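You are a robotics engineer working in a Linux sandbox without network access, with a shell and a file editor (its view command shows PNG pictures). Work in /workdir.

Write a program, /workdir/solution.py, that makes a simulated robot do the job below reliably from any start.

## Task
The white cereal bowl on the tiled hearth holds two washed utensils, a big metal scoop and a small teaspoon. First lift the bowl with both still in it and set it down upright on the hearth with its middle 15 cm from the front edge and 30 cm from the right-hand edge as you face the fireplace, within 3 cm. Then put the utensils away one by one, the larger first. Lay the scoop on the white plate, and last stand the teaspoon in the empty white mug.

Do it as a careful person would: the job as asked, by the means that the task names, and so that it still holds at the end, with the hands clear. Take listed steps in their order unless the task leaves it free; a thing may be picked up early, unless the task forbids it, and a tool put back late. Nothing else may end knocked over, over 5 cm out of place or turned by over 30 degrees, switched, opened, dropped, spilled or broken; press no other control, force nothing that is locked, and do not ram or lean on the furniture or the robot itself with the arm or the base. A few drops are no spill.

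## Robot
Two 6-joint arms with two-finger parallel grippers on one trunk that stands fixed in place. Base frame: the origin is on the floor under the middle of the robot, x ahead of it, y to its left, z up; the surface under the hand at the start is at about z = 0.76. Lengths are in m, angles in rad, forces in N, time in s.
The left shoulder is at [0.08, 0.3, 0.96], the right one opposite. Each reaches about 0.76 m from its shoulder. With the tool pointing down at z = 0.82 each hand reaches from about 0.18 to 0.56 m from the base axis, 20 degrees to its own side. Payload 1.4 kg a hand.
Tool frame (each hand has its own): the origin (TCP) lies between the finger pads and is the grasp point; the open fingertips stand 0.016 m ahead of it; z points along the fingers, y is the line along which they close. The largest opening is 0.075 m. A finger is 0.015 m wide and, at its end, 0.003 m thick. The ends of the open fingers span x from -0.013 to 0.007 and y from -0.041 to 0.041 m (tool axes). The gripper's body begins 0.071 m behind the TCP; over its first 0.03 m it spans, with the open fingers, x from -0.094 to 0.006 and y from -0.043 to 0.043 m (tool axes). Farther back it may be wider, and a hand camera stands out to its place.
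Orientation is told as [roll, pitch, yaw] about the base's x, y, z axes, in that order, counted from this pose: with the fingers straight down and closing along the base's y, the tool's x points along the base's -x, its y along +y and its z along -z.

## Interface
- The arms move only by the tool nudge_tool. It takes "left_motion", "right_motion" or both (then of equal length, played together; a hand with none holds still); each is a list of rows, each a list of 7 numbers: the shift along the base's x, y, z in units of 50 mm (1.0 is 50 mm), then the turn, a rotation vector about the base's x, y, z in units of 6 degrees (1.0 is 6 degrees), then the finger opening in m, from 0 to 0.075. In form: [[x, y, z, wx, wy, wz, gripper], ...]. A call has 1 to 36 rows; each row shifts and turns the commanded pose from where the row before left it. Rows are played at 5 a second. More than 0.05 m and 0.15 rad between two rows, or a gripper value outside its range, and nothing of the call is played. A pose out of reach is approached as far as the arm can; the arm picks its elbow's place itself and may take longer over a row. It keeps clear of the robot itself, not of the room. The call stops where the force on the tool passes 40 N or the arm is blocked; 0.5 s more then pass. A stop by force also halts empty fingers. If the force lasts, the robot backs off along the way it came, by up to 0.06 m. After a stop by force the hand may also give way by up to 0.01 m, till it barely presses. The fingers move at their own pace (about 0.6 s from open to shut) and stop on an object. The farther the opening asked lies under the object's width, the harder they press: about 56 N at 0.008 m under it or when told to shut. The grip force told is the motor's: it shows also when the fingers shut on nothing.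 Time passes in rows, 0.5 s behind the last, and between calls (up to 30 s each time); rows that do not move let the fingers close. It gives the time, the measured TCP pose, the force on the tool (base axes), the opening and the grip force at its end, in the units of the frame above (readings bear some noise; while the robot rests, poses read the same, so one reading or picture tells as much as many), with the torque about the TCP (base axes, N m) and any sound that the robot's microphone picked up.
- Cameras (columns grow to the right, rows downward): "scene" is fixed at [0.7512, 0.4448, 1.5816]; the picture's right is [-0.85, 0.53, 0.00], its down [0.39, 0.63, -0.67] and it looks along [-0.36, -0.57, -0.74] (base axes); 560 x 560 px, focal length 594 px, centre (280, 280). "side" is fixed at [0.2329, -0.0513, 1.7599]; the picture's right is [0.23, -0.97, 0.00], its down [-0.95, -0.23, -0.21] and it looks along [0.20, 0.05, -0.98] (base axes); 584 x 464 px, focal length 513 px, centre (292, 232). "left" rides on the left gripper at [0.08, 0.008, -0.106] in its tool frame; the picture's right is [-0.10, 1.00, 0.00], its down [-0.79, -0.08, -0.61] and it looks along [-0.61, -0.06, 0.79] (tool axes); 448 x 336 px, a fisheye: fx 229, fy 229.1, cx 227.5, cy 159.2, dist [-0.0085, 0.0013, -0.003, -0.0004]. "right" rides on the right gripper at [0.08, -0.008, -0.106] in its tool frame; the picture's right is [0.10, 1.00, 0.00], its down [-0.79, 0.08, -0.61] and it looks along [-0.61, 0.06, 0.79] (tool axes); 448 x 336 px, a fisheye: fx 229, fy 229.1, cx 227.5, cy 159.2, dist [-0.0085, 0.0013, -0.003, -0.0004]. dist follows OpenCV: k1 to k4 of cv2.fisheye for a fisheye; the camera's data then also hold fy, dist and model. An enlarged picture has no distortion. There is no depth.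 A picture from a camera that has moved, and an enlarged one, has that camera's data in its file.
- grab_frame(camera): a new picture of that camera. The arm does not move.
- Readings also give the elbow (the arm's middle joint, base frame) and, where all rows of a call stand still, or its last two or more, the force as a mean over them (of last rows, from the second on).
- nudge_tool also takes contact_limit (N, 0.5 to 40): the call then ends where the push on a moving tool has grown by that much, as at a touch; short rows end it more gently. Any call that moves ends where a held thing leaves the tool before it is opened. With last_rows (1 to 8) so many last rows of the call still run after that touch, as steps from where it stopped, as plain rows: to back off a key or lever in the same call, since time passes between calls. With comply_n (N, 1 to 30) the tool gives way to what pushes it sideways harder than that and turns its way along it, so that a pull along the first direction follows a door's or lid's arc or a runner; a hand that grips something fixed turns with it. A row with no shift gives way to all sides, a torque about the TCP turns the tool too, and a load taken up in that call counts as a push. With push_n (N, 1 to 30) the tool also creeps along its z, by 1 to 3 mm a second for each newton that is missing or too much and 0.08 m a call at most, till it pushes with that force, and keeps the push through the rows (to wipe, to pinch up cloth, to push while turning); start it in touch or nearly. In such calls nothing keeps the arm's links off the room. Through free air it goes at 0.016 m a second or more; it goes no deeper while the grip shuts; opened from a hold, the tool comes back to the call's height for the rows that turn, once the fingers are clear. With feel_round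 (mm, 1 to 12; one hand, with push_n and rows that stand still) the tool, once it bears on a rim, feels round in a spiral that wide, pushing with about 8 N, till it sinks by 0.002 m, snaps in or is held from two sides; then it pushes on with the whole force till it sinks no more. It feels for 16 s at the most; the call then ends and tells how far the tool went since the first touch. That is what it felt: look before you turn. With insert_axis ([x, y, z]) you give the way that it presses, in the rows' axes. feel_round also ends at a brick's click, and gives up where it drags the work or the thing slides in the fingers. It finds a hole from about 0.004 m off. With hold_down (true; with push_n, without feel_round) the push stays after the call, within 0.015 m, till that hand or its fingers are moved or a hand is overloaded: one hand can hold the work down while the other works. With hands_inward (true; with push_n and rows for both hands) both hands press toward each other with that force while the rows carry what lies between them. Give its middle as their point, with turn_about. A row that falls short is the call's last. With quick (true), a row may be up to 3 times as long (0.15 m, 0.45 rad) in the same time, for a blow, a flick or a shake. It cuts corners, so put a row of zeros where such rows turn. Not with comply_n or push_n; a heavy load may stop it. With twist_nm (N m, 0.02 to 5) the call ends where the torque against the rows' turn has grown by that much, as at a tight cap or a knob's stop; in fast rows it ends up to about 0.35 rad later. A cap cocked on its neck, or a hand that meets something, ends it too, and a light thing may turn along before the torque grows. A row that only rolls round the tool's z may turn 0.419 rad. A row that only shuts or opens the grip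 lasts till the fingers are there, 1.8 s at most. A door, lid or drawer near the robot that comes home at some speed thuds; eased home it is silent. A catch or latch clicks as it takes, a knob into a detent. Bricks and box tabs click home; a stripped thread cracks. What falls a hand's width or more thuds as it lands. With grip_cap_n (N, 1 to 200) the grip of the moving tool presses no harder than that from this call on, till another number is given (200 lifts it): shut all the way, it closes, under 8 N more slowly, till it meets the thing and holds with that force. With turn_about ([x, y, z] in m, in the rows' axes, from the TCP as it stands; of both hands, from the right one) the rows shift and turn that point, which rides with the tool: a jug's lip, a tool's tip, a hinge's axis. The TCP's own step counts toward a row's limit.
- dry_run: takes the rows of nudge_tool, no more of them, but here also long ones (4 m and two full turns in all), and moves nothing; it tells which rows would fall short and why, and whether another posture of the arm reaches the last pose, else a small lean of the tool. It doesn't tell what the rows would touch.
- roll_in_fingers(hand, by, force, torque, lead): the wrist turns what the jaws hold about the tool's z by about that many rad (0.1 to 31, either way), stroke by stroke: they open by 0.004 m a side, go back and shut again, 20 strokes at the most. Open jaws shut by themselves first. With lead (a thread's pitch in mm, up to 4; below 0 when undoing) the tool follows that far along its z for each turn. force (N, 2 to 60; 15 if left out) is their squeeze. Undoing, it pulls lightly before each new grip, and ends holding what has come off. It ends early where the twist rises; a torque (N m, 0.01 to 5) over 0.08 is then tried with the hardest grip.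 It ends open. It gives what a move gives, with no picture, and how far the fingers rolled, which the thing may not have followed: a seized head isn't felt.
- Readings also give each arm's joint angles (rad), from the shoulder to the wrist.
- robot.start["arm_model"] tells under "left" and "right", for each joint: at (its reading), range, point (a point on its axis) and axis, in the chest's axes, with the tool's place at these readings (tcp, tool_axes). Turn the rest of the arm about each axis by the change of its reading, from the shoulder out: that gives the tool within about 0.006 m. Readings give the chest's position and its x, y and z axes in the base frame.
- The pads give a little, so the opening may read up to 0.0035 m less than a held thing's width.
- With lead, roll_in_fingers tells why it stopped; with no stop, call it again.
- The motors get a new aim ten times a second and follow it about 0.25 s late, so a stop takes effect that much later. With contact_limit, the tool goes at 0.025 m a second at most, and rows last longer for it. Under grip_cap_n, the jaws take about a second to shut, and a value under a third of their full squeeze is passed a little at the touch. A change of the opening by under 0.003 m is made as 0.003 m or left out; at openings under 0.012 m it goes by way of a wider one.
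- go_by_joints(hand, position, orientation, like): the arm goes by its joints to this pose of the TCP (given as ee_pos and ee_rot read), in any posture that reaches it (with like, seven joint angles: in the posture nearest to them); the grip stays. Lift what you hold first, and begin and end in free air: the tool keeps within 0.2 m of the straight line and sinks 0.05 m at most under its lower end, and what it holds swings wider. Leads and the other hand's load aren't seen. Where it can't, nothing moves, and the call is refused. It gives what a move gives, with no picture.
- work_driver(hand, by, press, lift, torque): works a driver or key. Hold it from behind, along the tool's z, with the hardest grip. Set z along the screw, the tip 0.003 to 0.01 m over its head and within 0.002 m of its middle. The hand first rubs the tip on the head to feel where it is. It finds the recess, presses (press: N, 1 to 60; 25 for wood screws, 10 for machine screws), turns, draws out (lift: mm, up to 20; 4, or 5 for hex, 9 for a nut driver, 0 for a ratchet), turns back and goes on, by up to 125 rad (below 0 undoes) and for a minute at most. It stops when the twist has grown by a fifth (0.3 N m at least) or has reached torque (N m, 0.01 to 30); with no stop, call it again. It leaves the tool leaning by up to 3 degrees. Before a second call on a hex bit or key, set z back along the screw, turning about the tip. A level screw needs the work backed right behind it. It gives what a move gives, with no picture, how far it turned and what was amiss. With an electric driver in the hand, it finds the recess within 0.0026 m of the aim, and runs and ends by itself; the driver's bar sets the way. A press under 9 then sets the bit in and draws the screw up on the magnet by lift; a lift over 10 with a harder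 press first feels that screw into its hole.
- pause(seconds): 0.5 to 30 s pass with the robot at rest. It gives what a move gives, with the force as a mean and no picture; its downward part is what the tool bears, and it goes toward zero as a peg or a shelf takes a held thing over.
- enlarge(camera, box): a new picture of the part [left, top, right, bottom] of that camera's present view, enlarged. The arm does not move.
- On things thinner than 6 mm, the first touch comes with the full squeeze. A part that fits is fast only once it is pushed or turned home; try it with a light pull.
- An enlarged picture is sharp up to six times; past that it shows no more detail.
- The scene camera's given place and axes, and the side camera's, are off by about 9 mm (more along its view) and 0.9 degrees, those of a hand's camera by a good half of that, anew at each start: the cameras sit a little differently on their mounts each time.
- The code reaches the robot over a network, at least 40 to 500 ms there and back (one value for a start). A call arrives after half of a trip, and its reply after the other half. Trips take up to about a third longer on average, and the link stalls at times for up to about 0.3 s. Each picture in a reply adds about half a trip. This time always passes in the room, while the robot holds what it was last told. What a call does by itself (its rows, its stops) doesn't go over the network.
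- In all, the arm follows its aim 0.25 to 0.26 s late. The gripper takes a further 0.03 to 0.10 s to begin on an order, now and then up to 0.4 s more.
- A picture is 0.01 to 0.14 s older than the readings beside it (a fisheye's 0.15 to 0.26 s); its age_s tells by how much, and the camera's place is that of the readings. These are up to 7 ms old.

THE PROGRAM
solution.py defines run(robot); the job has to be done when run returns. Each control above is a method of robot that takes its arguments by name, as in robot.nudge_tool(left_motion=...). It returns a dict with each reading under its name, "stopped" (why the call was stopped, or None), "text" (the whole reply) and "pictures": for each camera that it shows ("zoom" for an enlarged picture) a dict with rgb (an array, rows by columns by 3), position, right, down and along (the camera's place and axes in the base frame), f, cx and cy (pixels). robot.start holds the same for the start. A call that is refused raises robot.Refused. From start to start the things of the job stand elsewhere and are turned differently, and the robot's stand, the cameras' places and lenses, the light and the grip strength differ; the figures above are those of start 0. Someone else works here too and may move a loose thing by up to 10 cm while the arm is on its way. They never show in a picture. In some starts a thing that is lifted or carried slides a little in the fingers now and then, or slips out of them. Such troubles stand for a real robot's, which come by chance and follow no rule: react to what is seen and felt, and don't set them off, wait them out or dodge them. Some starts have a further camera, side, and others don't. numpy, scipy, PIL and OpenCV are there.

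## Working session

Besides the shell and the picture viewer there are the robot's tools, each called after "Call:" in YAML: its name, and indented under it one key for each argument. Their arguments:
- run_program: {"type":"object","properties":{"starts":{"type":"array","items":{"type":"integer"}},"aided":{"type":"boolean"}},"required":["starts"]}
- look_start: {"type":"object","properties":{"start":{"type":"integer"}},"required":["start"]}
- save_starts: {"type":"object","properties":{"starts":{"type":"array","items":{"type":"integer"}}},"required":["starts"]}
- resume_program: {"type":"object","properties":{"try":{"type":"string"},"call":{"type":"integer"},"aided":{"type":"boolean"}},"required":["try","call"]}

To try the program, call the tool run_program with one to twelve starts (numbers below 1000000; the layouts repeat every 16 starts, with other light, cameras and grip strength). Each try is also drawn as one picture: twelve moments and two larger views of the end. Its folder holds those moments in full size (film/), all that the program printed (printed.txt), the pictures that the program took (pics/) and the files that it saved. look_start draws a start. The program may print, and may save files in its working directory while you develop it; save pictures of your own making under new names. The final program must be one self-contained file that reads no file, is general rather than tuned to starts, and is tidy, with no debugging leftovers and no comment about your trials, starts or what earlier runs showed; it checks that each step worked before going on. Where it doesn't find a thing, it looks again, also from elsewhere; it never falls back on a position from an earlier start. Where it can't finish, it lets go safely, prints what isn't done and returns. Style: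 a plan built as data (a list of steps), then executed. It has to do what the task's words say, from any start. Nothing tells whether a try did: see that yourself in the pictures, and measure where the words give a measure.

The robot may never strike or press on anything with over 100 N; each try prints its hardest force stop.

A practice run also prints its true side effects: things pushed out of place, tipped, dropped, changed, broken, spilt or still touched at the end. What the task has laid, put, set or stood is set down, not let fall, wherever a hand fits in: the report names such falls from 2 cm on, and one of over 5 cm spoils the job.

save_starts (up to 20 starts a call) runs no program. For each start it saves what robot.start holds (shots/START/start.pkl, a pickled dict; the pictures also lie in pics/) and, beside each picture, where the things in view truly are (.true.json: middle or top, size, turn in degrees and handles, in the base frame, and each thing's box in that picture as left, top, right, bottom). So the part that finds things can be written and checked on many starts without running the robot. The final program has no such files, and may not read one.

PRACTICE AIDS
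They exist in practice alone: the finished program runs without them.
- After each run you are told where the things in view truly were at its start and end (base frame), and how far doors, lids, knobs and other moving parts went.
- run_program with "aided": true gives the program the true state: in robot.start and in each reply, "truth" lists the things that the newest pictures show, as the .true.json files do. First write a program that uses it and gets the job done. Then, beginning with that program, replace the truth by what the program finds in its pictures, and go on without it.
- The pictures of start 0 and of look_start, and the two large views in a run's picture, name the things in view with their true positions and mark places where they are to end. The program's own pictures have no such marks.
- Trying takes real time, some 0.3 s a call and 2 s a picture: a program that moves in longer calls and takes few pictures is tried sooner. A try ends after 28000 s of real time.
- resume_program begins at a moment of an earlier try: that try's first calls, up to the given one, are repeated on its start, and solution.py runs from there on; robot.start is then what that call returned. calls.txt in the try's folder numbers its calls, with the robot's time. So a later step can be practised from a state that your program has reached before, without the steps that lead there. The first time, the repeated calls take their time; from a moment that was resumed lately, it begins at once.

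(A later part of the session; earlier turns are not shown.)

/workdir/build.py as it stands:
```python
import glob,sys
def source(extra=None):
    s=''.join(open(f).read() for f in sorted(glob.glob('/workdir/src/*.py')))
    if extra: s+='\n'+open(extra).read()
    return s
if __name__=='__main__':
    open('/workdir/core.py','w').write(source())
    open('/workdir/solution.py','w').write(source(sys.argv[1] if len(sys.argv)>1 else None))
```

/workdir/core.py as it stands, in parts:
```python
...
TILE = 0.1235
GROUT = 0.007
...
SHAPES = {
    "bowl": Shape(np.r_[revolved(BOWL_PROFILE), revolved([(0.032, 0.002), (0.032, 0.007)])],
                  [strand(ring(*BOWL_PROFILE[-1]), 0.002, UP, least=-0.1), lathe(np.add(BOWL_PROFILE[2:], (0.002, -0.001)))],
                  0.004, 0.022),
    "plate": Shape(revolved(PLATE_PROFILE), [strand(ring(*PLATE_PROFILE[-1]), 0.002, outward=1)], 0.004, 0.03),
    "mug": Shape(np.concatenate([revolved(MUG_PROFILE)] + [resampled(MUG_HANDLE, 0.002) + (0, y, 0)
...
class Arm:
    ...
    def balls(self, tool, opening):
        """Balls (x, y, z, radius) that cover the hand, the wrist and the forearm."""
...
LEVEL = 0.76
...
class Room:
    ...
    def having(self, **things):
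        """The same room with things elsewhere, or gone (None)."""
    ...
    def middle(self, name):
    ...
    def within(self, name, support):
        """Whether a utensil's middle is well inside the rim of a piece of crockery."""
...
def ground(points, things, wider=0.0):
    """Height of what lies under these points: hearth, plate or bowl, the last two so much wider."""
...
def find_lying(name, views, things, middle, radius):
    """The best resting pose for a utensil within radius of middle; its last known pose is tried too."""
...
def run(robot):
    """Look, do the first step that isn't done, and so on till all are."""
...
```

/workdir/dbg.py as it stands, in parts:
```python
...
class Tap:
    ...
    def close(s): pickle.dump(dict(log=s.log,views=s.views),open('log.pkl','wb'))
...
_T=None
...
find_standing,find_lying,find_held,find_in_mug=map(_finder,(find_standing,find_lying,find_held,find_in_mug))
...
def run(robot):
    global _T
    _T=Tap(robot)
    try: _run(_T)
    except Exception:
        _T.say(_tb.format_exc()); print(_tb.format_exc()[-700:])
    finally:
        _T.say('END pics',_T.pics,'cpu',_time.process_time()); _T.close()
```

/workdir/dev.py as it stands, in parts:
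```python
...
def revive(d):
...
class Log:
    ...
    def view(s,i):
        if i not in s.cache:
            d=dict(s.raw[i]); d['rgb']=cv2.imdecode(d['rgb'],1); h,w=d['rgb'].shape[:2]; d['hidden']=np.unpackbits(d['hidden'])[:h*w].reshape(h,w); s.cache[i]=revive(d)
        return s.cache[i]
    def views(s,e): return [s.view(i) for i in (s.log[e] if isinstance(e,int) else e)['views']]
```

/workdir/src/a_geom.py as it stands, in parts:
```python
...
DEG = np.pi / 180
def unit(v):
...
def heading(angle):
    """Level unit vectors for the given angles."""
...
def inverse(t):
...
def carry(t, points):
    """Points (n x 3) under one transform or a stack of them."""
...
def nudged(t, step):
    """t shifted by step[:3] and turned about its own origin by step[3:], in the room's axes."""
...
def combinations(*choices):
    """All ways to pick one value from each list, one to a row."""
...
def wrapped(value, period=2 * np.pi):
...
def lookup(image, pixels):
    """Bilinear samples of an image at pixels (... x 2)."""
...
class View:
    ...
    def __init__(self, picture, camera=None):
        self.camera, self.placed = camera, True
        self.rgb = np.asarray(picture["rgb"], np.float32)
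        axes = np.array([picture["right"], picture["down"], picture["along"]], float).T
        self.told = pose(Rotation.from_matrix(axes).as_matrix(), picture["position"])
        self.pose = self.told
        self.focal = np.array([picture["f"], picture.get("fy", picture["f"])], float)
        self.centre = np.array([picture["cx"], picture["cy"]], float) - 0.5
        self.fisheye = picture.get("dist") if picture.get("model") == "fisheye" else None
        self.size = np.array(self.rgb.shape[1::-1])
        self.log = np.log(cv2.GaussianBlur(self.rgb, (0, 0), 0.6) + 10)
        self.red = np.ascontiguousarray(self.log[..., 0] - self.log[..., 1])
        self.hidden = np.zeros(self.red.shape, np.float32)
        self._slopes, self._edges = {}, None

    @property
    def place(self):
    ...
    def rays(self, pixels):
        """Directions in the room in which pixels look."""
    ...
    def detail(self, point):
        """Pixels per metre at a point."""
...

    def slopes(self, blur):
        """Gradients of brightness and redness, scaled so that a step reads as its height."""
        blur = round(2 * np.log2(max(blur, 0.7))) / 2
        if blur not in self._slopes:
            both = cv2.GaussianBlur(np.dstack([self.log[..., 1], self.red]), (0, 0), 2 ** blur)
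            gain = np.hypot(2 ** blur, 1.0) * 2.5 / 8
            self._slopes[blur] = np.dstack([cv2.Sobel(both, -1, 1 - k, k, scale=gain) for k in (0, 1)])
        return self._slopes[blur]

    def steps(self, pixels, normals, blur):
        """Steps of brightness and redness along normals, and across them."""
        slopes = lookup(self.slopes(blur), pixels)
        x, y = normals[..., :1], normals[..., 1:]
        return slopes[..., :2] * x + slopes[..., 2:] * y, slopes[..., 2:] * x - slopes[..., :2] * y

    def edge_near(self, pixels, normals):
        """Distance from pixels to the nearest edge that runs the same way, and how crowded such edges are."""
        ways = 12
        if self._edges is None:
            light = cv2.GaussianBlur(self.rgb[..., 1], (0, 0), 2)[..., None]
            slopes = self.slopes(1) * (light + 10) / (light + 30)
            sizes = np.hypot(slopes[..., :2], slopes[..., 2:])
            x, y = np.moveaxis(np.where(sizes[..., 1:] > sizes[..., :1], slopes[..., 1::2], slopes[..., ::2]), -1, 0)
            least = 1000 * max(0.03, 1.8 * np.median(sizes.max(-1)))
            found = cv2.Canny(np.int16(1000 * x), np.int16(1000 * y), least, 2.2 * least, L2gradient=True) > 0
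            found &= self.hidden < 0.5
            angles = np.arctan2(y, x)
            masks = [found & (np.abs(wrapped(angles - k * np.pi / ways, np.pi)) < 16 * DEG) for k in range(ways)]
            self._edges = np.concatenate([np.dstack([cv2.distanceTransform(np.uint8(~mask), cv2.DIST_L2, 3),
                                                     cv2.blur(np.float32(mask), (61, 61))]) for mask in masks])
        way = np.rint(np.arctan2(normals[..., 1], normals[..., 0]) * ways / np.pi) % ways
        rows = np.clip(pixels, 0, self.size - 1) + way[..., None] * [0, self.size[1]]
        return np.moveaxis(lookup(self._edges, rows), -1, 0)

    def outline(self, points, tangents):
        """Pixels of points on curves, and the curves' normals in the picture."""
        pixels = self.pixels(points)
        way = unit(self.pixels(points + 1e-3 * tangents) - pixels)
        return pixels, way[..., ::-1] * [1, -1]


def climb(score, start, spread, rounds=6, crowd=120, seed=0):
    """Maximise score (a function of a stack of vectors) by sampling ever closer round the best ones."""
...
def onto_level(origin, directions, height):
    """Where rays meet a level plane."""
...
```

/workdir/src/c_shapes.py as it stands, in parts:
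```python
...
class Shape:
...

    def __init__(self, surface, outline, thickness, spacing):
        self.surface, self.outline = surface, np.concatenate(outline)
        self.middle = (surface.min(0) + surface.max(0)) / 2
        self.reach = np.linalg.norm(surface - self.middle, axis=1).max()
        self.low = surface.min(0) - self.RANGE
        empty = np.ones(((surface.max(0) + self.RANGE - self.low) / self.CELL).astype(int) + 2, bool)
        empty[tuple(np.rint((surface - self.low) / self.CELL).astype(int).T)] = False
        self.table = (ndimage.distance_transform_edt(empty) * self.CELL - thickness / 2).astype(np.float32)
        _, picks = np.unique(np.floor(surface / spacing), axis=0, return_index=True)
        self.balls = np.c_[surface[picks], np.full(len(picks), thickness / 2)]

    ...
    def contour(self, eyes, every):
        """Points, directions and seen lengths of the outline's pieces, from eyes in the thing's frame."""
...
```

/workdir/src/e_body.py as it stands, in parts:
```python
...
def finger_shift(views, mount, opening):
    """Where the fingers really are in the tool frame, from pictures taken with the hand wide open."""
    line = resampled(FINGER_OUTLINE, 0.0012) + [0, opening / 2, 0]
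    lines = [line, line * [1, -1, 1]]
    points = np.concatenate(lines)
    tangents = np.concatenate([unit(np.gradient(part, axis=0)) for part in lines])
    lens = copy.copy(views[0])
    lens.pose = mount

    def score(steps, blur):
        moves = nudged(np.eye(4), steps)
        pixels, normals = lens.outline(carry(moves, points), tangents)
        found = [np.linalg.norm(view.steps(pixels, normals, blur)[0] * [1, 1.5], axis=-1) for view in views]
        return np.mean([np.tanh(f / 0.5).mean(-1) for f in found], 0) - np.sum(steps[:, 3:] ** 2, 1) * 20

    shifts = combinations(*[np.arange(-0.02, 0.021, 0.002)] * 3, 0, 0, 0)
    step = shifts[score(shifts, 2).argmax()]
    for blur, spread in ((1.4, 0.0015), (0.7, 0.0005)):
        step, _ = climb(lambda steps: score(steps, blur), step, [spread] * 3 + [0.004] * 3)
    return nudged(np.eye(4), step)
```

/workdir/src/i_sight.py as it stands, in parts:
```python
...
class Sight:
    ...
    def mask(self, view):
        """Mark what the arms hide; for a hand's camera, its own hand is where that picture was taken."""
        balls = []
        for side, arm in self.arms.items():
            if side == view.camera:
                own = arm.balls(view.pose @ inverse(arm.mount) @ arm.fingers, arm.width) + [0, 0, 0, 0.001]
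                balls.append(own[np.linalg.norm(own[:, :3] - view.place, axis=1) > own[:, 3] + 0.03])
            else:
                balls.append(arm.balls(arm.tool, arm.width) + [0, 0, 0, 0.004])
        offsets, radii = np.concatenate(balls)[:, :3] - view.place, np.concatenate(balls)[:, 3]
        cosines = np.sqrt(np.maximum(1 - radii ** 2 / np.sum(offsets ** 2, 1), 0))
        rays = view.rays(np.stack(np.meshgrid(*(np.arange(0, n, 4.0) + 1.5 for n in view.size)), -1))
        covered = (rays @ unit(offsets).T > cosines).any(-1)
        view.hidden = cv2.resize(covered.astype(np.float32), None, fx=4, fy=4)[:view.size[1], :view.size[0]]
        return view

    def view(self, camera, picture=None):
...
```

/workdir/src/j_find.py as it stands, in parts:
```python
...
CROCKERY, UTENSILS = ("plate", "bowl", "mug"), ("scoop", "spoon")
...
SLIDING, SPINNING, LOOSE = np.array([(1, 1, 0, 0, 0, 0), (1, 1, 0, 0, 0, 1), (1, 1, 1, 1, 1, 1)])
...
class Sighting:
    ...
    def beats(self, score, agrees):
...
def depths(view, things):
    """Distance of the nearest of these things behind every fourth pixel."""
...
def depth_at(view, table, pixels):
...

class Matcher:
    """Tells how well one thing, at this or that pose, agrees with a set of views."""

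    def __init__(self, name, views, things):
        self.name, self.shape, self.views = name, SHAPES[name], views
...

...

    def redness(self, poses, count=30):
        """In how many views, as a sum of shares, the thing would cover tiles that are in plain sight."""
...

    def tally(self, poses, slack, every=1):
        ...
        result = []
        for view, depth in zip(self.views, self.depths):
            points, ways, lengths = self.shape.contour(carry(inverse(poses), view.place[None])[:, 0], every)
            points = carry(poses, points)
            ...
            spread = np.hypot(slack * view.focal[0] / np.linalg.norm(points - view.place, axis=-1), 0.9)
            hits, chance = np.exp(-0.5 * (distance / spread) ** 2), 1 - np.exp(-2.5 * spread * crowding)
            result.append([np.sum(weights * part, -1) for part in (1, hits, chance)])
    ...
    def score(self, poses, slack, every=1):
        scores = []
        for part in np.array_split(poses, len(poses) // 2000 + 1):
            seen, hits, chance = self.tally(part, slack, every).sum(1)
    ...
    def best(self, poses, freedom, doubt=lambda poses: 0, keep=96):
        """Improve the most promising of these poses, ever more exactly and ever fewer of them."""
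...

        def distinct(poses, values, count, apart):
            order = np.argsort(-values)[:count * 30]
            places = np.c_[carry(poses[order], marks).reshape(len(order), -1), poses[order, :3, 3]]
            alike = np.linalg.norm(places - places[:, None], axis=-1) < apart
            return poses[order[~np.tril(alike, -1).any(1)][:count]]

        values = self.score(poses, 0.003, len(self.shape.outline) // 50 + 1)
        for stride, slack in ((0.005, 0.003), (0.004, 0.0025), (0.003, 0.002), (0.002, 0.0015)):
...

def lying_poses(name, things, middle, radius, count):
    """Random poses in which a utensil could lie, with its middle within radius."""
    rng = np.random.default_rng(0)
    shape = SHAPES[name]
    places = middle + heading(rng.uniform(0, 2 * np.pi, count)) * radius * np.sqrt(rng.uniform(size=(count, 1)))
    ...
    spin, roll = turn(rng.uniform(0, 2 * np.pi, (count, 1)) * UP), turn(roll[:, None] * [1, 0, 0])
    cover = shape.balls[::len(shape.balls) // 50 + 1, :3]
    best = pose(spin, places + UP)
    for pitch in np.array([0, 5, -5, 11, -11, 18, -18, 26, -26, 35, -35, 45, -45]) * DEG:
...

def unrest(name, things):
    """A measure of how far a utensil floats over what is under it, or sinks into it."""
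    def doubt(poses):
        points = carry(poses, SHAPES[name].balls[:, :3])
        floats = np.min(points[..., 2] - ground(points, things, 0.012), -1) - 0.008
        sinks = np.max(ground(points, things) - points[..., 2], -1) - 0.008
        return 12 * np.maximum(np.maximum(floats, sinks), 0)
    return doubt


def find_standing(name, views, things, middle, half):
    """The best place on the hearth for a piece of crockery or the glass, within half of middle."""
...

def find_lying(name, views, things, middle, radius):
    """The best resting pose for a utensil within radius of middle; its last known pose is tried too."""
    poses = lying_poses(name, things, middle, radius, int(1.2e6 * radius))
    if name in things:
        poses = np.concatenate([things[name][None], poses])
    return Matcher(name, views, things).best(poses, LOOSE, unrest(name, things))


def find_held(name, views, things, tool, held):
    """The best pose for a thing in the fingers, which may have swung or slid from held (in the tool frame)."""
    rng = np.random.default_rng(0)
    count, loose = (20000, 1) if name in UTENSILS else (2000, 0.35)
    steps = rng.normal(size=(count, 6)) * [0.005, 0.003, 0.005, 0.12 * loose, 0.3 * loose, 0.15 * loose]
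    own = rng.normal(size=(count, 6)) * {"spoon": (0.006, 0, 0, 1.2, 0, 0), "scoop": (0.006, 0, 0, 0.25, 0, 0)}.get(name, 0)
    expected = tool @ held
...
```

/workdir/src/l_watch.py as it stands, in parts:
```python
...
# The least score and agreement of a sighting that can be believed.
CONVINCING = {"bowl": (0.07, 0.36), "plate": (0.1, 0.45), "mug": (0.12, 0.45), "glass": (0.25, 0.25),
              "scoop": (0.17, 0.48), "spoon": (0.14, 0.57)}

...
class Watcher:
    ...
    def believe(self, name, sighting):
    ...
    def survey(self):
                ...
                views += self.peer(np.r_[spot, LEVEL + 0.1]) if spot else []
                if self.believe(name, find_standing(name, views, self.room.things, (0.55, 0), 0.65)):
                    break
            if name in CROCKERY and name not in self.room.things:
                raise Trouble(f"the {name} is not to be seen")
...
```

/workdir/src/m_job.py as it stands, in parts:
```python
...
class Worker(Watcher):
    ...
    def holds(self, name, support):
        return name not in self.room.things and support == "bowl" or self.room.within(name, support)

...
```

View /workdir/v/a.png

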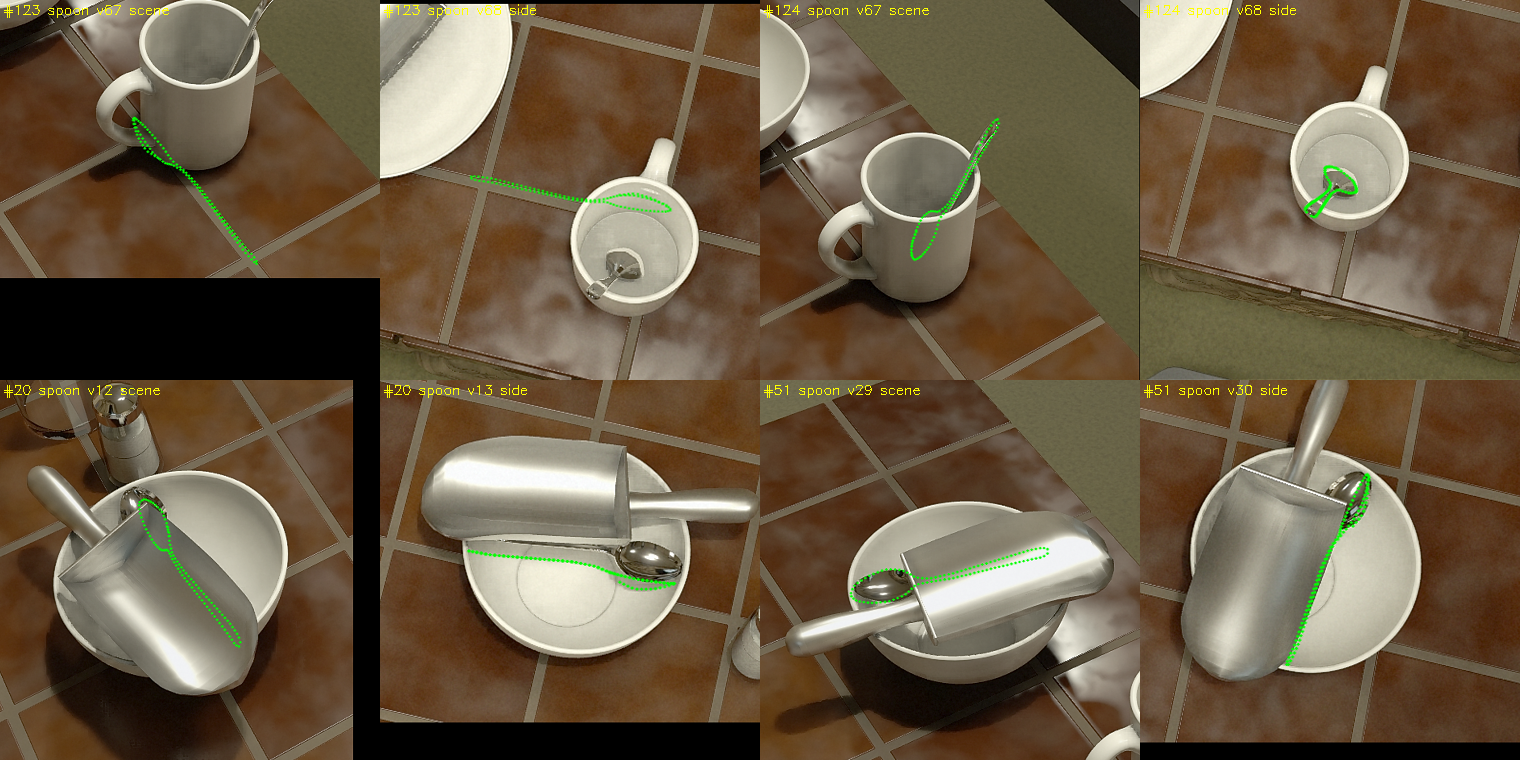

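```bash
cd /workdir && ls -la runs/013_start2 | head -20; tail -5 runs/013_start2/log.txt | cut -c1-200; cat runs/013_start2/printed.txt | tail; tail -3 runs/013_start2/calls.txt | cut -c1-200; tail -2 runs/013_start0/log.txt; du -sh runs/013*; df -h /workdir | tail -1; free -g
```

```text
total 1104
drwxr-xr-x  4 agent agent   4096 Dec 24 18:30 .
drwxr-xr-x 26 agent agent   4096 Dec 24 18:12 ..
-rw-r--r--  1 agent agent   3319 Jan  1  1970 calls.txt
drwxr-xr-x  2 agent agent   4096 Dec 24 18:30 film
-rw-r--r--  1 agent agent 959698 Jan  1  1970 film.png
-rw-r--r--  1 agent agent  18232 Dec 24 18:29 log.txt
drwxr-xr-x  2 agent agent  12288 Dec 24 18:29 pics
-rw-r--r--  1 agent agent    135 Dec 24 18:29 printed.txt
-rw-r--r--  1 agent agent 108436 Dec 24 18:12 solution.py
[150 t=324] > take_stock
[152 t=324]  #146 find_standing plate v[81, 82] sc0.66 seen0.92 ag0.93 (0.425 0.261 0.760 hd0 dip-0 up1.00) ERR(-3 -1 2) 
[152 t=324]  #147 find_standing bowl v[81, 82] sc0.46 seen1.00 ag0.64 (0.445 -0.248 0.760 hd75 dip-0 up1.00) ERR(-2 -1 0) 
[152 t=324]  #148 find_standing mug v[81, 82] sc0.77 seen1.44 ag0.73 (0.373 -0.045 0.760 hd74 dip-0 up1.00) ERR(-4 -2 2) yaw3 
[154 t=324]  #149 find_lying scoop v[83, 84] sc0.67 seen1.59 ag0.80 (0.466 0.235 0.789 hd-43 dip-1 up0.98) ERR(-3 1 -2) yaw0 6s
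Trouble: neither hand can take the teaspoon.
Trouble: neither hand can take the teaspoon.
Trouble: neither hand can take the teaspoon.
154 376.5 s enlarge
155 383.1 s enlarge
156 383.2 s enlarge
[188 t=324]  #204 find_in_mug spoon v[121, 122] sc0.31 seen0.69 ag0.72 (0.373 -0.055 0.833 hd-22 dip68 up-0.37) ERR(0 -2 1) yaw-1 
[188 t=324] END pics 123 cpu 303.243406109
131M	runs/013_start0
34M	runs/013_start2
16M	runs/013_start9
/dev/vda        252G  2.8G   79G   4% /
               total        used        free      shared  buff/cache   available
Mem:               3           0           3           0           0           3
Swap:              0           0           0
```

```bash
cd /workdir && cat > t_prof.py <<'EOF'
from dev import *; from core import *; import cProfile,pstats
L=Log('013_start0')
e=L.log[14]; vs=L.views(e)
cProfile.run("find_lying('scoop',vs,e['things'],*e['args'])",'/tmp/p'); pstats.Stats('/tmp/p').sort_stats('cumtime').print_stats(22)
print({n:(len(s.outline),len(s.balls),len(s.surface),s.table.shape) for n,s in SHAPES.items()})
EOF
OMP_NUM_THREADS=1 python t_prof.py | cut -c1-150 | tail -28
```

```text
   List reduced from 221 to 22 due to restriction <22>

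   ncalls  tottime  percall  cumtime  percall filename:lineno(function)
        1    0.000    0.000   10.705   10.705 {built-in method builtins.exec}
        1    0.000    0.000   10.705   10.705 <string>:1(<module>)
        1    0.000    0.000   10.705   10.705 /workdir/core.py:1452(find_lying)
        1    0.003    0.003    6.377    6.377 /workdir/core.py:1369(best)
       54    0.003    0.000    4.491    0.083 /workdir/core.py:1358(score)
        1    0.202    0.202    4.322    4.322 /workdir/core.py:1407(lying_poses)
       95    0.214    0.002    4.067    0.043 /workdir/core.py:1344(tally)
      117    2.770    0.024    3.412    0.029 /workdir/core.py:892(ground)
        5    0.612    0.122    1.588    0.318 /workdir/core.py:1383(distinct)
     3553    1.524    0.000    1.524    0.000 {method 'reduce' of 'numpy.ufunc' objects}
      190    0.845    0.004    1.477    0.008 /workdir/core.py:429(contour)
       52    0.000    0.000    1.421    0.027 /workdir/core.py:1380(value)
      550    0.853    0.002    0.855    0.002 /workdir/core.py:52(carry)
      190    0.093    0.000    0.745    0.004 /workdir/core.py:200(outline)
      190    0.261    0.001    0.726    0.004 /workdir/core.py:181(edge_near)
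      574    0.609    0.001    0.609    0.001 /workdir/core.py:124(pixels)
      234    0.608    0.003    0.608    0.003 {built-in method numpy._core._multiarray_umath.interp}
      190    0.045    0.000    0.603    0.003 /workdir/core.py:1331(_open)
      378    0.005    0.000    0.457    0.001 /workdir/core.py:158(free)


{'bowl': (340, 120, 7593, (145, 145, 104)), 'plate': (410, 52, 7511, (169, 169, 77)), 'mug': (358, 76, 6204, (126, 109, 115)), 'glass': (208, 64, 5846
```

```bash
cd /workdir && python - <<'EOF'
import re
p='src/a_geom.py'; s=open(p).read()
a=s.index('    def edge_near(self'); b=s.index('    def outline(self')
s=s[:a]+'''    def edges(self):
        """Pixels of the edges that aren't the robot's, and their normals."""
        if self._edges is None:
            light = cv2.GaussianBlur(self.rgb[..., 1], (0, 0), 2)[..., None]
            slopes = self.slopes(1) * (light + 10) / (light + 30)
            sizes = np.hypot(slopes[..., :2], slopes[..., 2:])
            slopes = np.where(sizes[..., 1:] > sizes[..., :1], slopes[..., 1::2], slopes[..., ::2])
            least = 1000 * max(0.03, 1.8 * np.median(sizes.max(-1)))
            x, y = (np.int16(1000 * slopes[..., k]) for k in (0, 1))
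            found = cv2.Canny(x, y, least, 2.2 * least, L2gradient=True) > 0
            self._edges = np.argwhere(found)[:, ::-1], unit(slopes[found])
        pixels, normals = self._edges
        free = self.hidden[pixels[:, 1], pixels[:, 0]] < 0.5
        return pixels[free], normals[free]

'''+s[b:]
a=s.index('    def slopes(self'); b=s.index('    def steps(self')
s=s[:a]+'''    def slopes(self, blur):
        """Gradients of brightness and redness, scaled so that a step reads as its height."""
        both = cv2.GaussianBlur(np.dstack([self.light, self.red]), (0, 0), blur)
        gain = np.hypot(blur, 1.0) * 2.5 / 8
        return np.dstack([cv2.Sobel(both, -1, 1 - k, k, scale=gain) for k in (0, 1)])

'''+s[s.index('    def edges(self'):]
s=s.replace('''        self.log = np.log(cv2.GaussianBlur(self.rgb, (0, 0), 0.6) + 10)
        self.red = np.ascontiguousarray(self.log[..., 0] - self.log[..., 1])
        self.hidden = np.zeros(self.red.shape, np.float32)
        self._slopes, self._edges = {}, None
''','''        log = np.log(cv2.GaussianBlur(np.float32(self.rgb), (0, 0), 0.6) + 10)
        self.light, self.red = log[..., 1].copy(), log[..., 0] - log[..., 1]
        self.hidden = np.zeros(self.red.shape, np.float32)
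        self.tiles, self._edges = None, None
''').replace('self.rgb = np.asarray(picture["rgb"], np.float32)','self.rgb = np.asarray(picture["rgb"], np.uint8)')
s=s.replace('light = cv2.GaussianBlur(self.rgb[..., 1], (0, 0), 2)[..., None]','light = cv2.GaussianBlur(np.float32(self.rgb[..., 1]), (0, 0), 2)[..., None]')
open(p,'w').write(s)

p='src/e_body.py'; s=open(p).read()
old=s[s.index('    def score(steps, blur):'):s.index('    return nudged(np.eye(4), step)')]
new='''    def scorer(blur):
        slopes = [view.slopes(blur) for view in views]

        def score(steps):
            pixels, normals = lens.outline(carry(nudged(np.eye(4), steps), points), tangents)
            found = np.array([lookup(table, pixels) for table in slopes])
            across = found[..., :2] * normals[..., :1] + found[..., 2:] * normals[..., 1:]
            return np.tanh(np.linalg.norm(across * [2, 3], axis=-1)).mean((0, 2)) - 20 * np.sum(steps[:, 3:] ** 2, 1)
        return score

    shifts = combinations(*[np.arange(-0.02, 0.021, 0.002)] * 3, 0, 0, 0)
    step = shifts[np.concatenate([*map(scorer(2), np.array_split(shifts, 10))]).argmax()]
    for blur, spread in ((1.4, 0.0015), (0.7, 0.0005)):
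        step, _ = climb(scorer(blur), step, [spread] * 3 + [0.004] * 3)
'''
s=s.replace(old,new); open(p,'w').write(s)

p='src/i_sight.py'; s=open(p).read()
s=s.replace('''        view.hidden = cv2.resize(covered.astype(np.float32), None, fx=4, fy=4)[:view.size[1], :view.size[0]]
''','''        view.hidden = cv2.resize(covered.astype(np.float32), None, fx=4, fy=4)[:view.size[1], :view.size[0]]
        view.tiles = self.tiles
''')
open(p,'w').write(s)

p='src/j_find.py'; s=open(p).read()
a=s.index('class Matcher:'); b=s.index('    def redness(')
s=s[:a]+'''def outline_in(view, name, poses, every=1):
    """Points, pixels, normals in the picture and seen lengths of a thing's outline, for a stack of poses."""
    points, ways, lengths = SHAPES[name].contour(carry(inverse(poses), view.place[None])[:, 0], every)
    points = carry(poses, points)
    return points, *view.outline(points, ways @ np.swapaxes(poses[:, :3, :3], 1, 2)), lengths


def unexplained_edges(view, things, depth):
    """Pixels and normals of a view's edges, but for those of the tiles' joints and of these things."""
    pixels, normals = view.edges()
    here, ahead = (carry(inverse(view.tiles), onto_level(view.place, view.rays(part), LEVEL))[:, :2]
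                   for part in (pixels, pixels + normals[:, ::-1] * [1, -1]))
    pixel_size = np.linalg.norm(ahead - here, axis=1, keepdims=True)
    on_joint = (np.abs(wrapped(here, TILE)) < GROUT / 2 + 0.0012 + 1.5 * pixel_size) & (np.abs(unit(ahead - here)) < 0.3)
    explained = on_joint.any(1) & (depth_at(view, depth, pixels) > 5)
    for name, at in things.items():
        points, own, own_normals, lengths = (part[0] for part in outline_in(view, name, at[None]))
        shows = (lengths > 0) & (np.linalg.norm(points - view.place, axis=1) < depth_at(view, depth, own) + 0.02)
        if shows.any():
            size = view.detail(at[:3, 3])
            distance, nearest = cKDTree(own[shows]).query(pixels, distance_upper_bound=2 + 0.004 * size)
            near = np.flatnonzero(np.isfinite(distance))
            own, own_normals = own[shows][nearest[near]], own_normals[shows][nearest[near]]
            explained[near] |= ((np.abs(np.sum((pixels[near] - own) * own_normals, 1)) < 1 + 0.0012 * size)
                                & (np.abs(np.sum(normals[near] * own_normals, 1)) > 0.93))
    return pixels[~explained], normals[~explained]


class EdgeTable:
    """For any pixel and direction: how far the nearest edge that runs that way is, and how crowded such edges are."""

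    WAYS, SCALE = 12, np.float32([8, 1500])

    def __init__(self, size, pixels, normals):
        self.size, layers = size, []
        for angle in np.arange(self.WAYS) * np.pi / self.WAYS:
            mask = np.zeros(size[::-1], np.uint8)
            columns, rows = pixels[np.abs(normals @ heading(angle)[:2]) > np.cos(16 * DEG)].T
            mask[rows, columns] = 1
            both = cv2.distanceTransform(1 - mask, cv2.DIST_L2, 3), cv2.boxFilter(mask, cv2.CV_32F, (61, 61))
            layers.append(cv2.merge([cv2.convertScaleAbs(part, alpha=k) for part, k in zip(both, self.SCALE.tolist())]))
        self.table = np.concatenate(layers)

    def near(self, pixels, normals):
        way = np.rint(np.arctan2(normals[..., 1], normals[..., 0]) * self.WAYS / np.pi) % self.WAYS
        rows = np.clip(pixels, 0, self.size - 1) + way[..., None] * [0, self.size[1]]
        return np.moveaxis(lookup(self.table, rows) / self.SCALE, -1, 0)


class Matcher:
    """Tells how well one thing, at this or that pose, agrees with a set of views."""

    def __init__(self, name, views, things):
        self.name, self.shape, self.views = name, SHAPES[name], views
        others = {other: at for other, at in things.items() if other not in (name, "glass")}
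        self.depths = [depths(view, others) for view in views]
        self.edges = [EdgeTable(view.size, *unexplained_edges(view, others if name in UTENSILS else {}, depth))
                      for view, depth in zip(views, self.depths)]

'''+s[b:]
a=s.index('        for view, depth in zip(self.views, self.depths):\n            points, ways'); b=s.index('            hits, chance = np.exp')
s=s[:a]+'''        for view, depth, edges in zip(self.views, self.depths, self.edges):
            points, pixels, normals, lengths = outline_in(view, self.name, poses, every)
            far = np.linalg.norm(points - view.place, axis=-1)
            weights = lengths * view.free(pixels) * (far < depth_at(view, depth, pixels) + 0.003) / self.shape.length
            distance, crowding = edges.near(pixels, normals)
            spread = np.hypot(slack * view.focal[0] / far, 0.9)
'''+s[b:]
s=s.replace('len(poses) // 2000 + 1','len(poses) // 500 + 1')
old=s[s.index('        def distinct('):s.index('        values = self.score(poses, 0.003')]
new='''        def distinct(poses, values, count, apart):
            poses = poses[np.argsort(-values)[:count * 30]]
            places = np.c_[carry(poses, marks).reshape(len(poses), -1), poses[:, :3, 3]]
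            alike = cKDTree(places).query_pairs(apart, output_type="ndarray")
            return np.delete(poses, alike[:, 1], 0)[:count]

'''
s=s.replace(old,new)
s=s.replace("    cover = shape.balls[::len(shape.balls) // 50 + 1, :3]\n","    cover = shape.balls[::len(shape.balls) // 24 + 1, :3]\n")
old=s[s.index('def unrest('):s.index('def find_standing')]
new='''def unrest(name, things):
    """A measure of how far a utensil floats over what is under it, sinks into it or stands on its edge."""
    def doubt(poses):
        points = carry(poses, SHAPES[name].balls[:, :3])
        floats = np.min(points[..., 2] - ground(points, things, 0.012), -1) - 0.008
        sinks = np.max(ground(points, things) - points[..., 2], -1) - 0.008
        return 12 * np.maximum(np.maximum(floats, sinks), 0) + 0.6 * np.maximum(np.abs(poses[:, 2, 1]) - 0.6, 0)
    return doubt


'''
s=s.replace(old,new)
open(p,'w').write(s)

p='src/c_shapes.py'; s=open(p).read()
s=s.replace('''    def __init__(self, surface, outline, thickness, spacing):
        self.surface, self.outline = surface, np.concatenate(outline)
''','''    def __init__(self, surface, outline, thickness, spacing):
        self.surface, self.outline = surface, np.concatenate(outline)
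        self.length = self.outline[:, -1].sum()
''')
open(p,'w').write(s)
p='dev.py'; s=open(p).read()
s=s.replace("s.cache[i]=revive(d)","s.cache[i]=revive(d); s.cache[i].tiles=next(e['tiles'] for e in s.log if e['tag']=='hearth')")
open(p,'w').write(s)
EOF
grep -n "\.log\b\|\.reach\b\|\.steps(\|_open" src/*.py | grep -v "arm.reach"; python build.py dbg.py; OMP_NUM_THREADS=1 python t_mem.py
cat > t_re.py <<'EOF'
"""t_re.py RUN [fn] [name]: redo the logged sightings with the present code"""
from dev import *; import core; from core import *; import sys,time
NAMES=dict(bowl='cereal bowl',scoop='popcorn scoop',spoon='teaspoon',mug='mug',plate='side plate',glass='tumbler')
def err(name,at,e):
    W=e['W']; t=e['truth'].get(NAMES[name])
    if W is None or t is None: return ''
    c=carry(W,np.array([t['centre']]))[0]; m=carry(at,SHAPES[name].middle[None])[0]
    yaw=wrapped(np.arctan2(at[1,0],at[0,0])-np.arctan2(W[1,0],W[0,0])-t['yaw']*DEG)/DEG
    return '(%.0f %.0f %.0f)'%tuple((m-c)*1000)+(f' yaw{yaw:.0f} up{at[2,2]:.2f}' if name in ('scoop','spoon') else '')
def redo(L,e,nosid=False):
    fn=getattr(core,e['tag']); vs=[v for v in L.views(e) if not(nosid and v.camera=='side')]
    return fn(*(() if e['tag']=='find_in_mug' else (e['name'],)),vs,e['things'],*e['args'])
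if __name__=='__main__':
    fn,name=sys.argv[1:3]
    for run in sys.argv[3:]:
        run,_,ks=run.partition(':'); L=Log(run)
        for k,e in enumerate(L.log):
            if e['tag'].startswith('find_') and fn in e['tag'] and name in e['name'] and (not ks or str(k) in ks.split(',')):
                t=time.time(); r=redo(L,e); 
                print(run,k,e['tag'][5:],e['name'],'was %.2f %.2f %.2f'%e['result'],err(e['name'],e['at'],e),'| now %.2f %.2f %.2f'%(r.score,r.seen,r.agrees),err(e['name'],r.at,e),f'{time.time()-t:.1f}s',flush=True)
EOF
OMP_NUM_THREADS=1 python t_re.py find "" 013_start0:10,11,12,13,14,16,17,18,19,20,33,50,51,56,65,86,87,92,101,106,123,124 013_start9:13,22
```

```text
src/a_geom.py:115:        log = np.log(cv2.GaussianBlur(np.float32(self.rgb), (0, 0), 0.6) + 10)
src/c_shapes.py:66:        self.reach = np.linalg.norm(surface - self.middle, axis=1).max()
src/k_hearth.py:58:    solid[:, :, 2:15] = ndimage.binary_opening(taken, np.ones((2, 2, 3), bool))
start 42 MB 0.1s
import 239 MB 1.0s
log 239 MB 1.0s
{0: (336, 448, 3), 6: (560, 560, 3), 7: (464, 584, 3), 8: (560, 560, 3), 9: (464, 584, 3)}
views 248 MB 1.1s
standing 338 MB 5.9s
lying 530 MB 13.0s
clutter 530 MB 13.7s
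013_start0 10 standing plate was 1.77 2.88 0.81 (-3 -1 2) | now 1.69 2.89 0.76 (-2 -1 2) 5.0s
013_start0 11 standing bowl was 0.61 3.20 0.37 (-6 -2 0) | now 0.55 3.20 0.35 (-6 -3 0) 5.2s
013_start0 12 standing mug was 1.34 2.82 0.66 (-4 -1 2) | now 1.26 2.83 0.63 (-4 -1 2) 6.0s
013_start0 13 standing glass was 0.22 2.50 0.25 (324 -166 0) | now 0.25 5.33 0.20 (-1 -1 0) 7.3s
013_start0 14 lying scoop was 0.56 1.40 0.74 (-0 1 -4) yaw1 up1.00 | now 0.58 1.40 0.74 (-0 1 -4) yaw1 up1.00 7.2s
013_start0 16 standing plate was 0.69 0.96 0.92 (-3 -1 2) | now 0.64 0.96 0.85 (-3 -1 2) 0.2s
013_start0 17 standing bowl was 0.28 0.65 0.62 (-3 -4 0) | now 0.28 0.65 0.61 (-3 -4 0) 0.2s
013_start0 18 standing mug was 0.81 1.44 0.76 (-4 -2 2) | now 0.74 1.44 0.70 (-4 -2 2) 0.2s
013_start0 19 lying scoop was 0.57 1.41 0.74 (-1 1 -2) yaw0 up1.00 | now 0.57 1.40 0.74 (-1 1 -1) yaw1 up0.99 6.3s
013_start0 20 lying spoon was 0.34 0.85 0.71 (-13 -0 -13) yaw5 up0.40 | now 0.27 0.80 0.57 (-7 -3 -1) yaw6 up-0.98 5.2s
013_start0 33 held bowl was 0.33 0.61 0.83 (-3 -3 -2) | now 0.33 0.61 0.84 (-3 -3 -2) 0.6s
013_start0 50 lying scoop was 0.69 1.47 0.78 (-5 1 -3) yaw1 up0.99 | now 0.69 1.47 0.76 (-5 1 -3) yaw1 up0.98 6.2s
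013_start0 51 lying spoon was 0.21 0.57 0.62 (-5 -21 -7) yaw13 up0.06 | now 0.22 0.46 0.73 (1 -0 -4) yaw-6 up0.92 5.1s
013_start0 56 lying scoop was 0.79 1.74 0.75 (-4 1 -2) yaw1 up0.98 | now 0.67 1.74 0.64 (-4 1 -2) yaw1 up0.98 6.3s
013_start0 65 held scoop was 0.66 1.52 0.75 (-5 1 -2) yaw1 up0.99 | now 0.64 1.52 0.69 (-5 1 -3) yaw1 up0.99 3.2s
013_start0 86 lying scoop was 0.69 1.49 0.79 (-2 2 -3) yaw0 up1.00 | now 0.69 1.49 0.79 (-2 2 -3) yaw0 up1.00 6.2s
013_start0 87 lying spoon was 0.75 1.47 0.85 (-3 -1 -2) yaw-0 up0.99 | now 0.75 1.47 0.85 (-3 -1 -2) yaw-0 up0.99 5.2s
013_start0 92 lying spoon was 0.62 1.18 0.79 (-3 -1 -2) yaw-0 up0.99 | now 0.62 1.18 0.78 (-3 -1 -2) yaw-0 up0.99 5.5s
013_start0 101 held spoon was 0.40 0.78 0.77 (-0 4 4) yaw8 up0.05 | now 0.37 0.78 0.71 (-0 4 4) yaw8 up0.02 2.7s
013_start0 106 held spoon was 0.28 0.68 0.64 (-2 -3 1) yaw28 up-0.07 | now 0.26 0.66 0.64 (-0 -3 2) yaw19 up-0.13 2.7s
013_start0 123 lying spoon was 0.42 1.09 0.64 (57 41 -59) yaw-66 up0.14 | now 0.09 0.65 0.30 (26 -38 -56) yaw-139 up0.80 4.8s
013_start0 124 in_mug spoon was 0.29 0.70 0.67 (0 -1 3) yaw2 up-0.38 | now 0.30 0.70 0.67 (-0 -2 3) yaw-0 up-0.37 1.4s
013_start9 13 standing glass was 0.41 4.65 0.25 (-3 0 0) | now 0.43 4.65 0.25 (-3 -0 0) 8.1s
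013_start9 22 lying spoon was 0.40 1.28 0.56 (41 1 14) yaw9 up0.35 | now 0.30 0.55 0.83 (-1 -2 -5) yaw-2 up0.99 5.2s
```

```bash
cd /workdir && python - <<'EOF'
p='src/j_find.py'; s=open(p).read()
old=s[s.index('def lying_poses('):s.index('def unrest(')]
new='''def lying_poses(name, things, middle, radius, seed, count=6000):
    """Random poses in which a utensil could lie, with its middle within radius."""
    rng = np.random.default_rng(seed)
'''+old[old.index('    shape = SHAPES[name]'):]
s=s.replace(old,new)
old=s[s.index('def find_lying('):s.index('def find_held(')]
new='''def find_lying(name, views, things, middle, radius):
    """The best resting pose for a utensil within radius of middle, unless it plainly lies as it did."""
    matcher, poses = Matcher(name, views, things), []
    if name in things:
        steps = np.random.default_rng(0).normal(size=(2000, 6)) * [0.005, 0.005, 0.005, 0.06, 0.06, 0.06]
        sighting = matcher.best(nudged(things[name], steps), LOOSE, unrest(name, things), keep=12)
        if sighting.beats(0.3, 0.68):
            return sighting
        poses = [sighting.at[None]]
    poses += [lying_poses(name, things, middle, radius, seed) for seed in range(int(200 * radius))]
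    return matcher.best(np.concatenate(poses), LOOSE, unrest(name, things))


'''
s=s.replace(old,new)
open(p,'w').write(s)

p='src/l_watch.py'; s=open(p).read()
s=s.replace('''CONVINCING = {"bowl": (0.07, 0.36), "plate": (0.1, 0.45), "mug": (0.12, 0.45), "glass": (0.25, 0.25),
              "scoop": (0.17, 0.48), "spoon": (0.14, 0.57)}''','''CONVINCING = {"bowl": (0.07, 0.36), "plate": (0.1, 0.45), "mug": (0.12, 0.45), "glass": (0.15, 0.17),
              "scoop": (0.17, 0.48), "spoon": (0.14, 0.55)}''')
s=s.replace('''                if self.believe(name, find_standing(name, views, self.room.things, (0.55, 0), 0.65)):
                    break
''','''                sighting = find_standing(name, views, self.room.things, (0.55, 0), 0.65)
                if sighting.score > 2 * CONVINCING[name][0]:
                    self.room = self.room.having(**{name: sighting.at})
                    break
''')
s=s.replace('"glass": (0.15, 0.17)','"glass": (0.1, 0.25)')
open(p,'w').write(s)
p='src/m_job.py'; s=open(p).read()
s=s.replace('''        return name not in self.room.things and support == "bowl" or self.room.within(name, support)''','''        return self.room.within(name, support) if name in self.room.things else support == "bowl"''')
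open(p,'w').write(s)
p='dbg.py'; s=open(p).read()
s=s.replace("    _T=Tap(robot)\n","    _T=Tap(robot)\n    if _NO_SIDE: _T.start=dict(_T.start,pictures={k:v for k,v in _T.start['pictures'].items() if k!='side'})\n").replace("_T=None\n","_T=None; _NO_SIDE=False\n")
s=s.replace("_time.process_time()); _T.close()","_time.process_time(),'MB',__import__('resource').getrusage(0).ru_maxrss//1024); _T.close()")
open(p,'w').write(s)
EOF
python build.py dbg.py; OMP_NUM_THREADS=1 python t_mem.py;  OMP_NUM_THREADS=1 python t_re.py find "" 013_start0:19,20,50,51,56,86,87,92,123
```

```text
start 43 MB 0.1s
import 240 MB 0.9s
log 240 MB 0.9s
{0: (336, 448, 3), 6: (560, 560, 3), 7: (464, 584, 3), 8: (560, 560, 3), 9: (464, 584, 3)}
views 248 MB 1.0s
standing 338 MB 6.0s
lying 338 MB 12.9s
clutter 355 MB 13.7s
013_start0 19 lying scoop was 0.57 1.41 0.74 (-1 1 -2) yaw0 up1.00 | now 0.58 1.40 0.73 (-1 1 -1) yaw0 up0.99 0.4s
013_start0 20 lying spoon was 0.34 0.85 0.71 (-13 -0 -13) yaw5 up0.40 | now 0.28 0.81 0.58 (-9 -4 3) yaw7 up-0.99 4.8s
013_start0 50 lying scoop was 0.69 1.47 0.78 (-5 1 -3) yaw1 up0.99 | now 0.69 1.47 0.76 (-5 0 -3) yaw1 up0.98 0.7s
013_start0 51 lying spoon was 0.21 0.57 0.62 (-5 -21 -7) yaw13 up0.06 | now 0.23 0.47 0.75 (-0 -4 -7) yaw-1 up0.93 5.3s
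013_start0 56 lying scoop was 0.79 1.74 0.75 (-4 1 -2) yaw1 up0.98 | now 0.67 1.74 0.64 (-4 1 -2) yaw1 up0.99 6.8s
013_start0 86 lying scoop was 0.69 1.49 0.79 (-2 2 -3) yaw0 up1.00 | now 0.68 1.49 0.78 (-3 2 -2) yaw1 up1.00 0.4s
013_start0 87 lying spoon was 0.75 1.47 0.85 (-3 -1 -2) yaw-0 up0.99 | now 0.73 1.47 0.83 (-3 -1 -3) yaw-0 up0.99 0.5s
013_start0 92 lying spoon was 0.62 1.18 0.79 (-3 -1 -2) yaw-0 up0.99 | now 0.60 1.18 0.77 (-2 -1 -2) yaw-0 up0.99 5.4s
013_start0 123 lying spoon was 0.42 1.09 0.64 (57 41 -59) yaw-66 up0.14 | now 0.26 0.68 0.62 (-1 -4 -5) yaw13 up-0.39 5.4s
```

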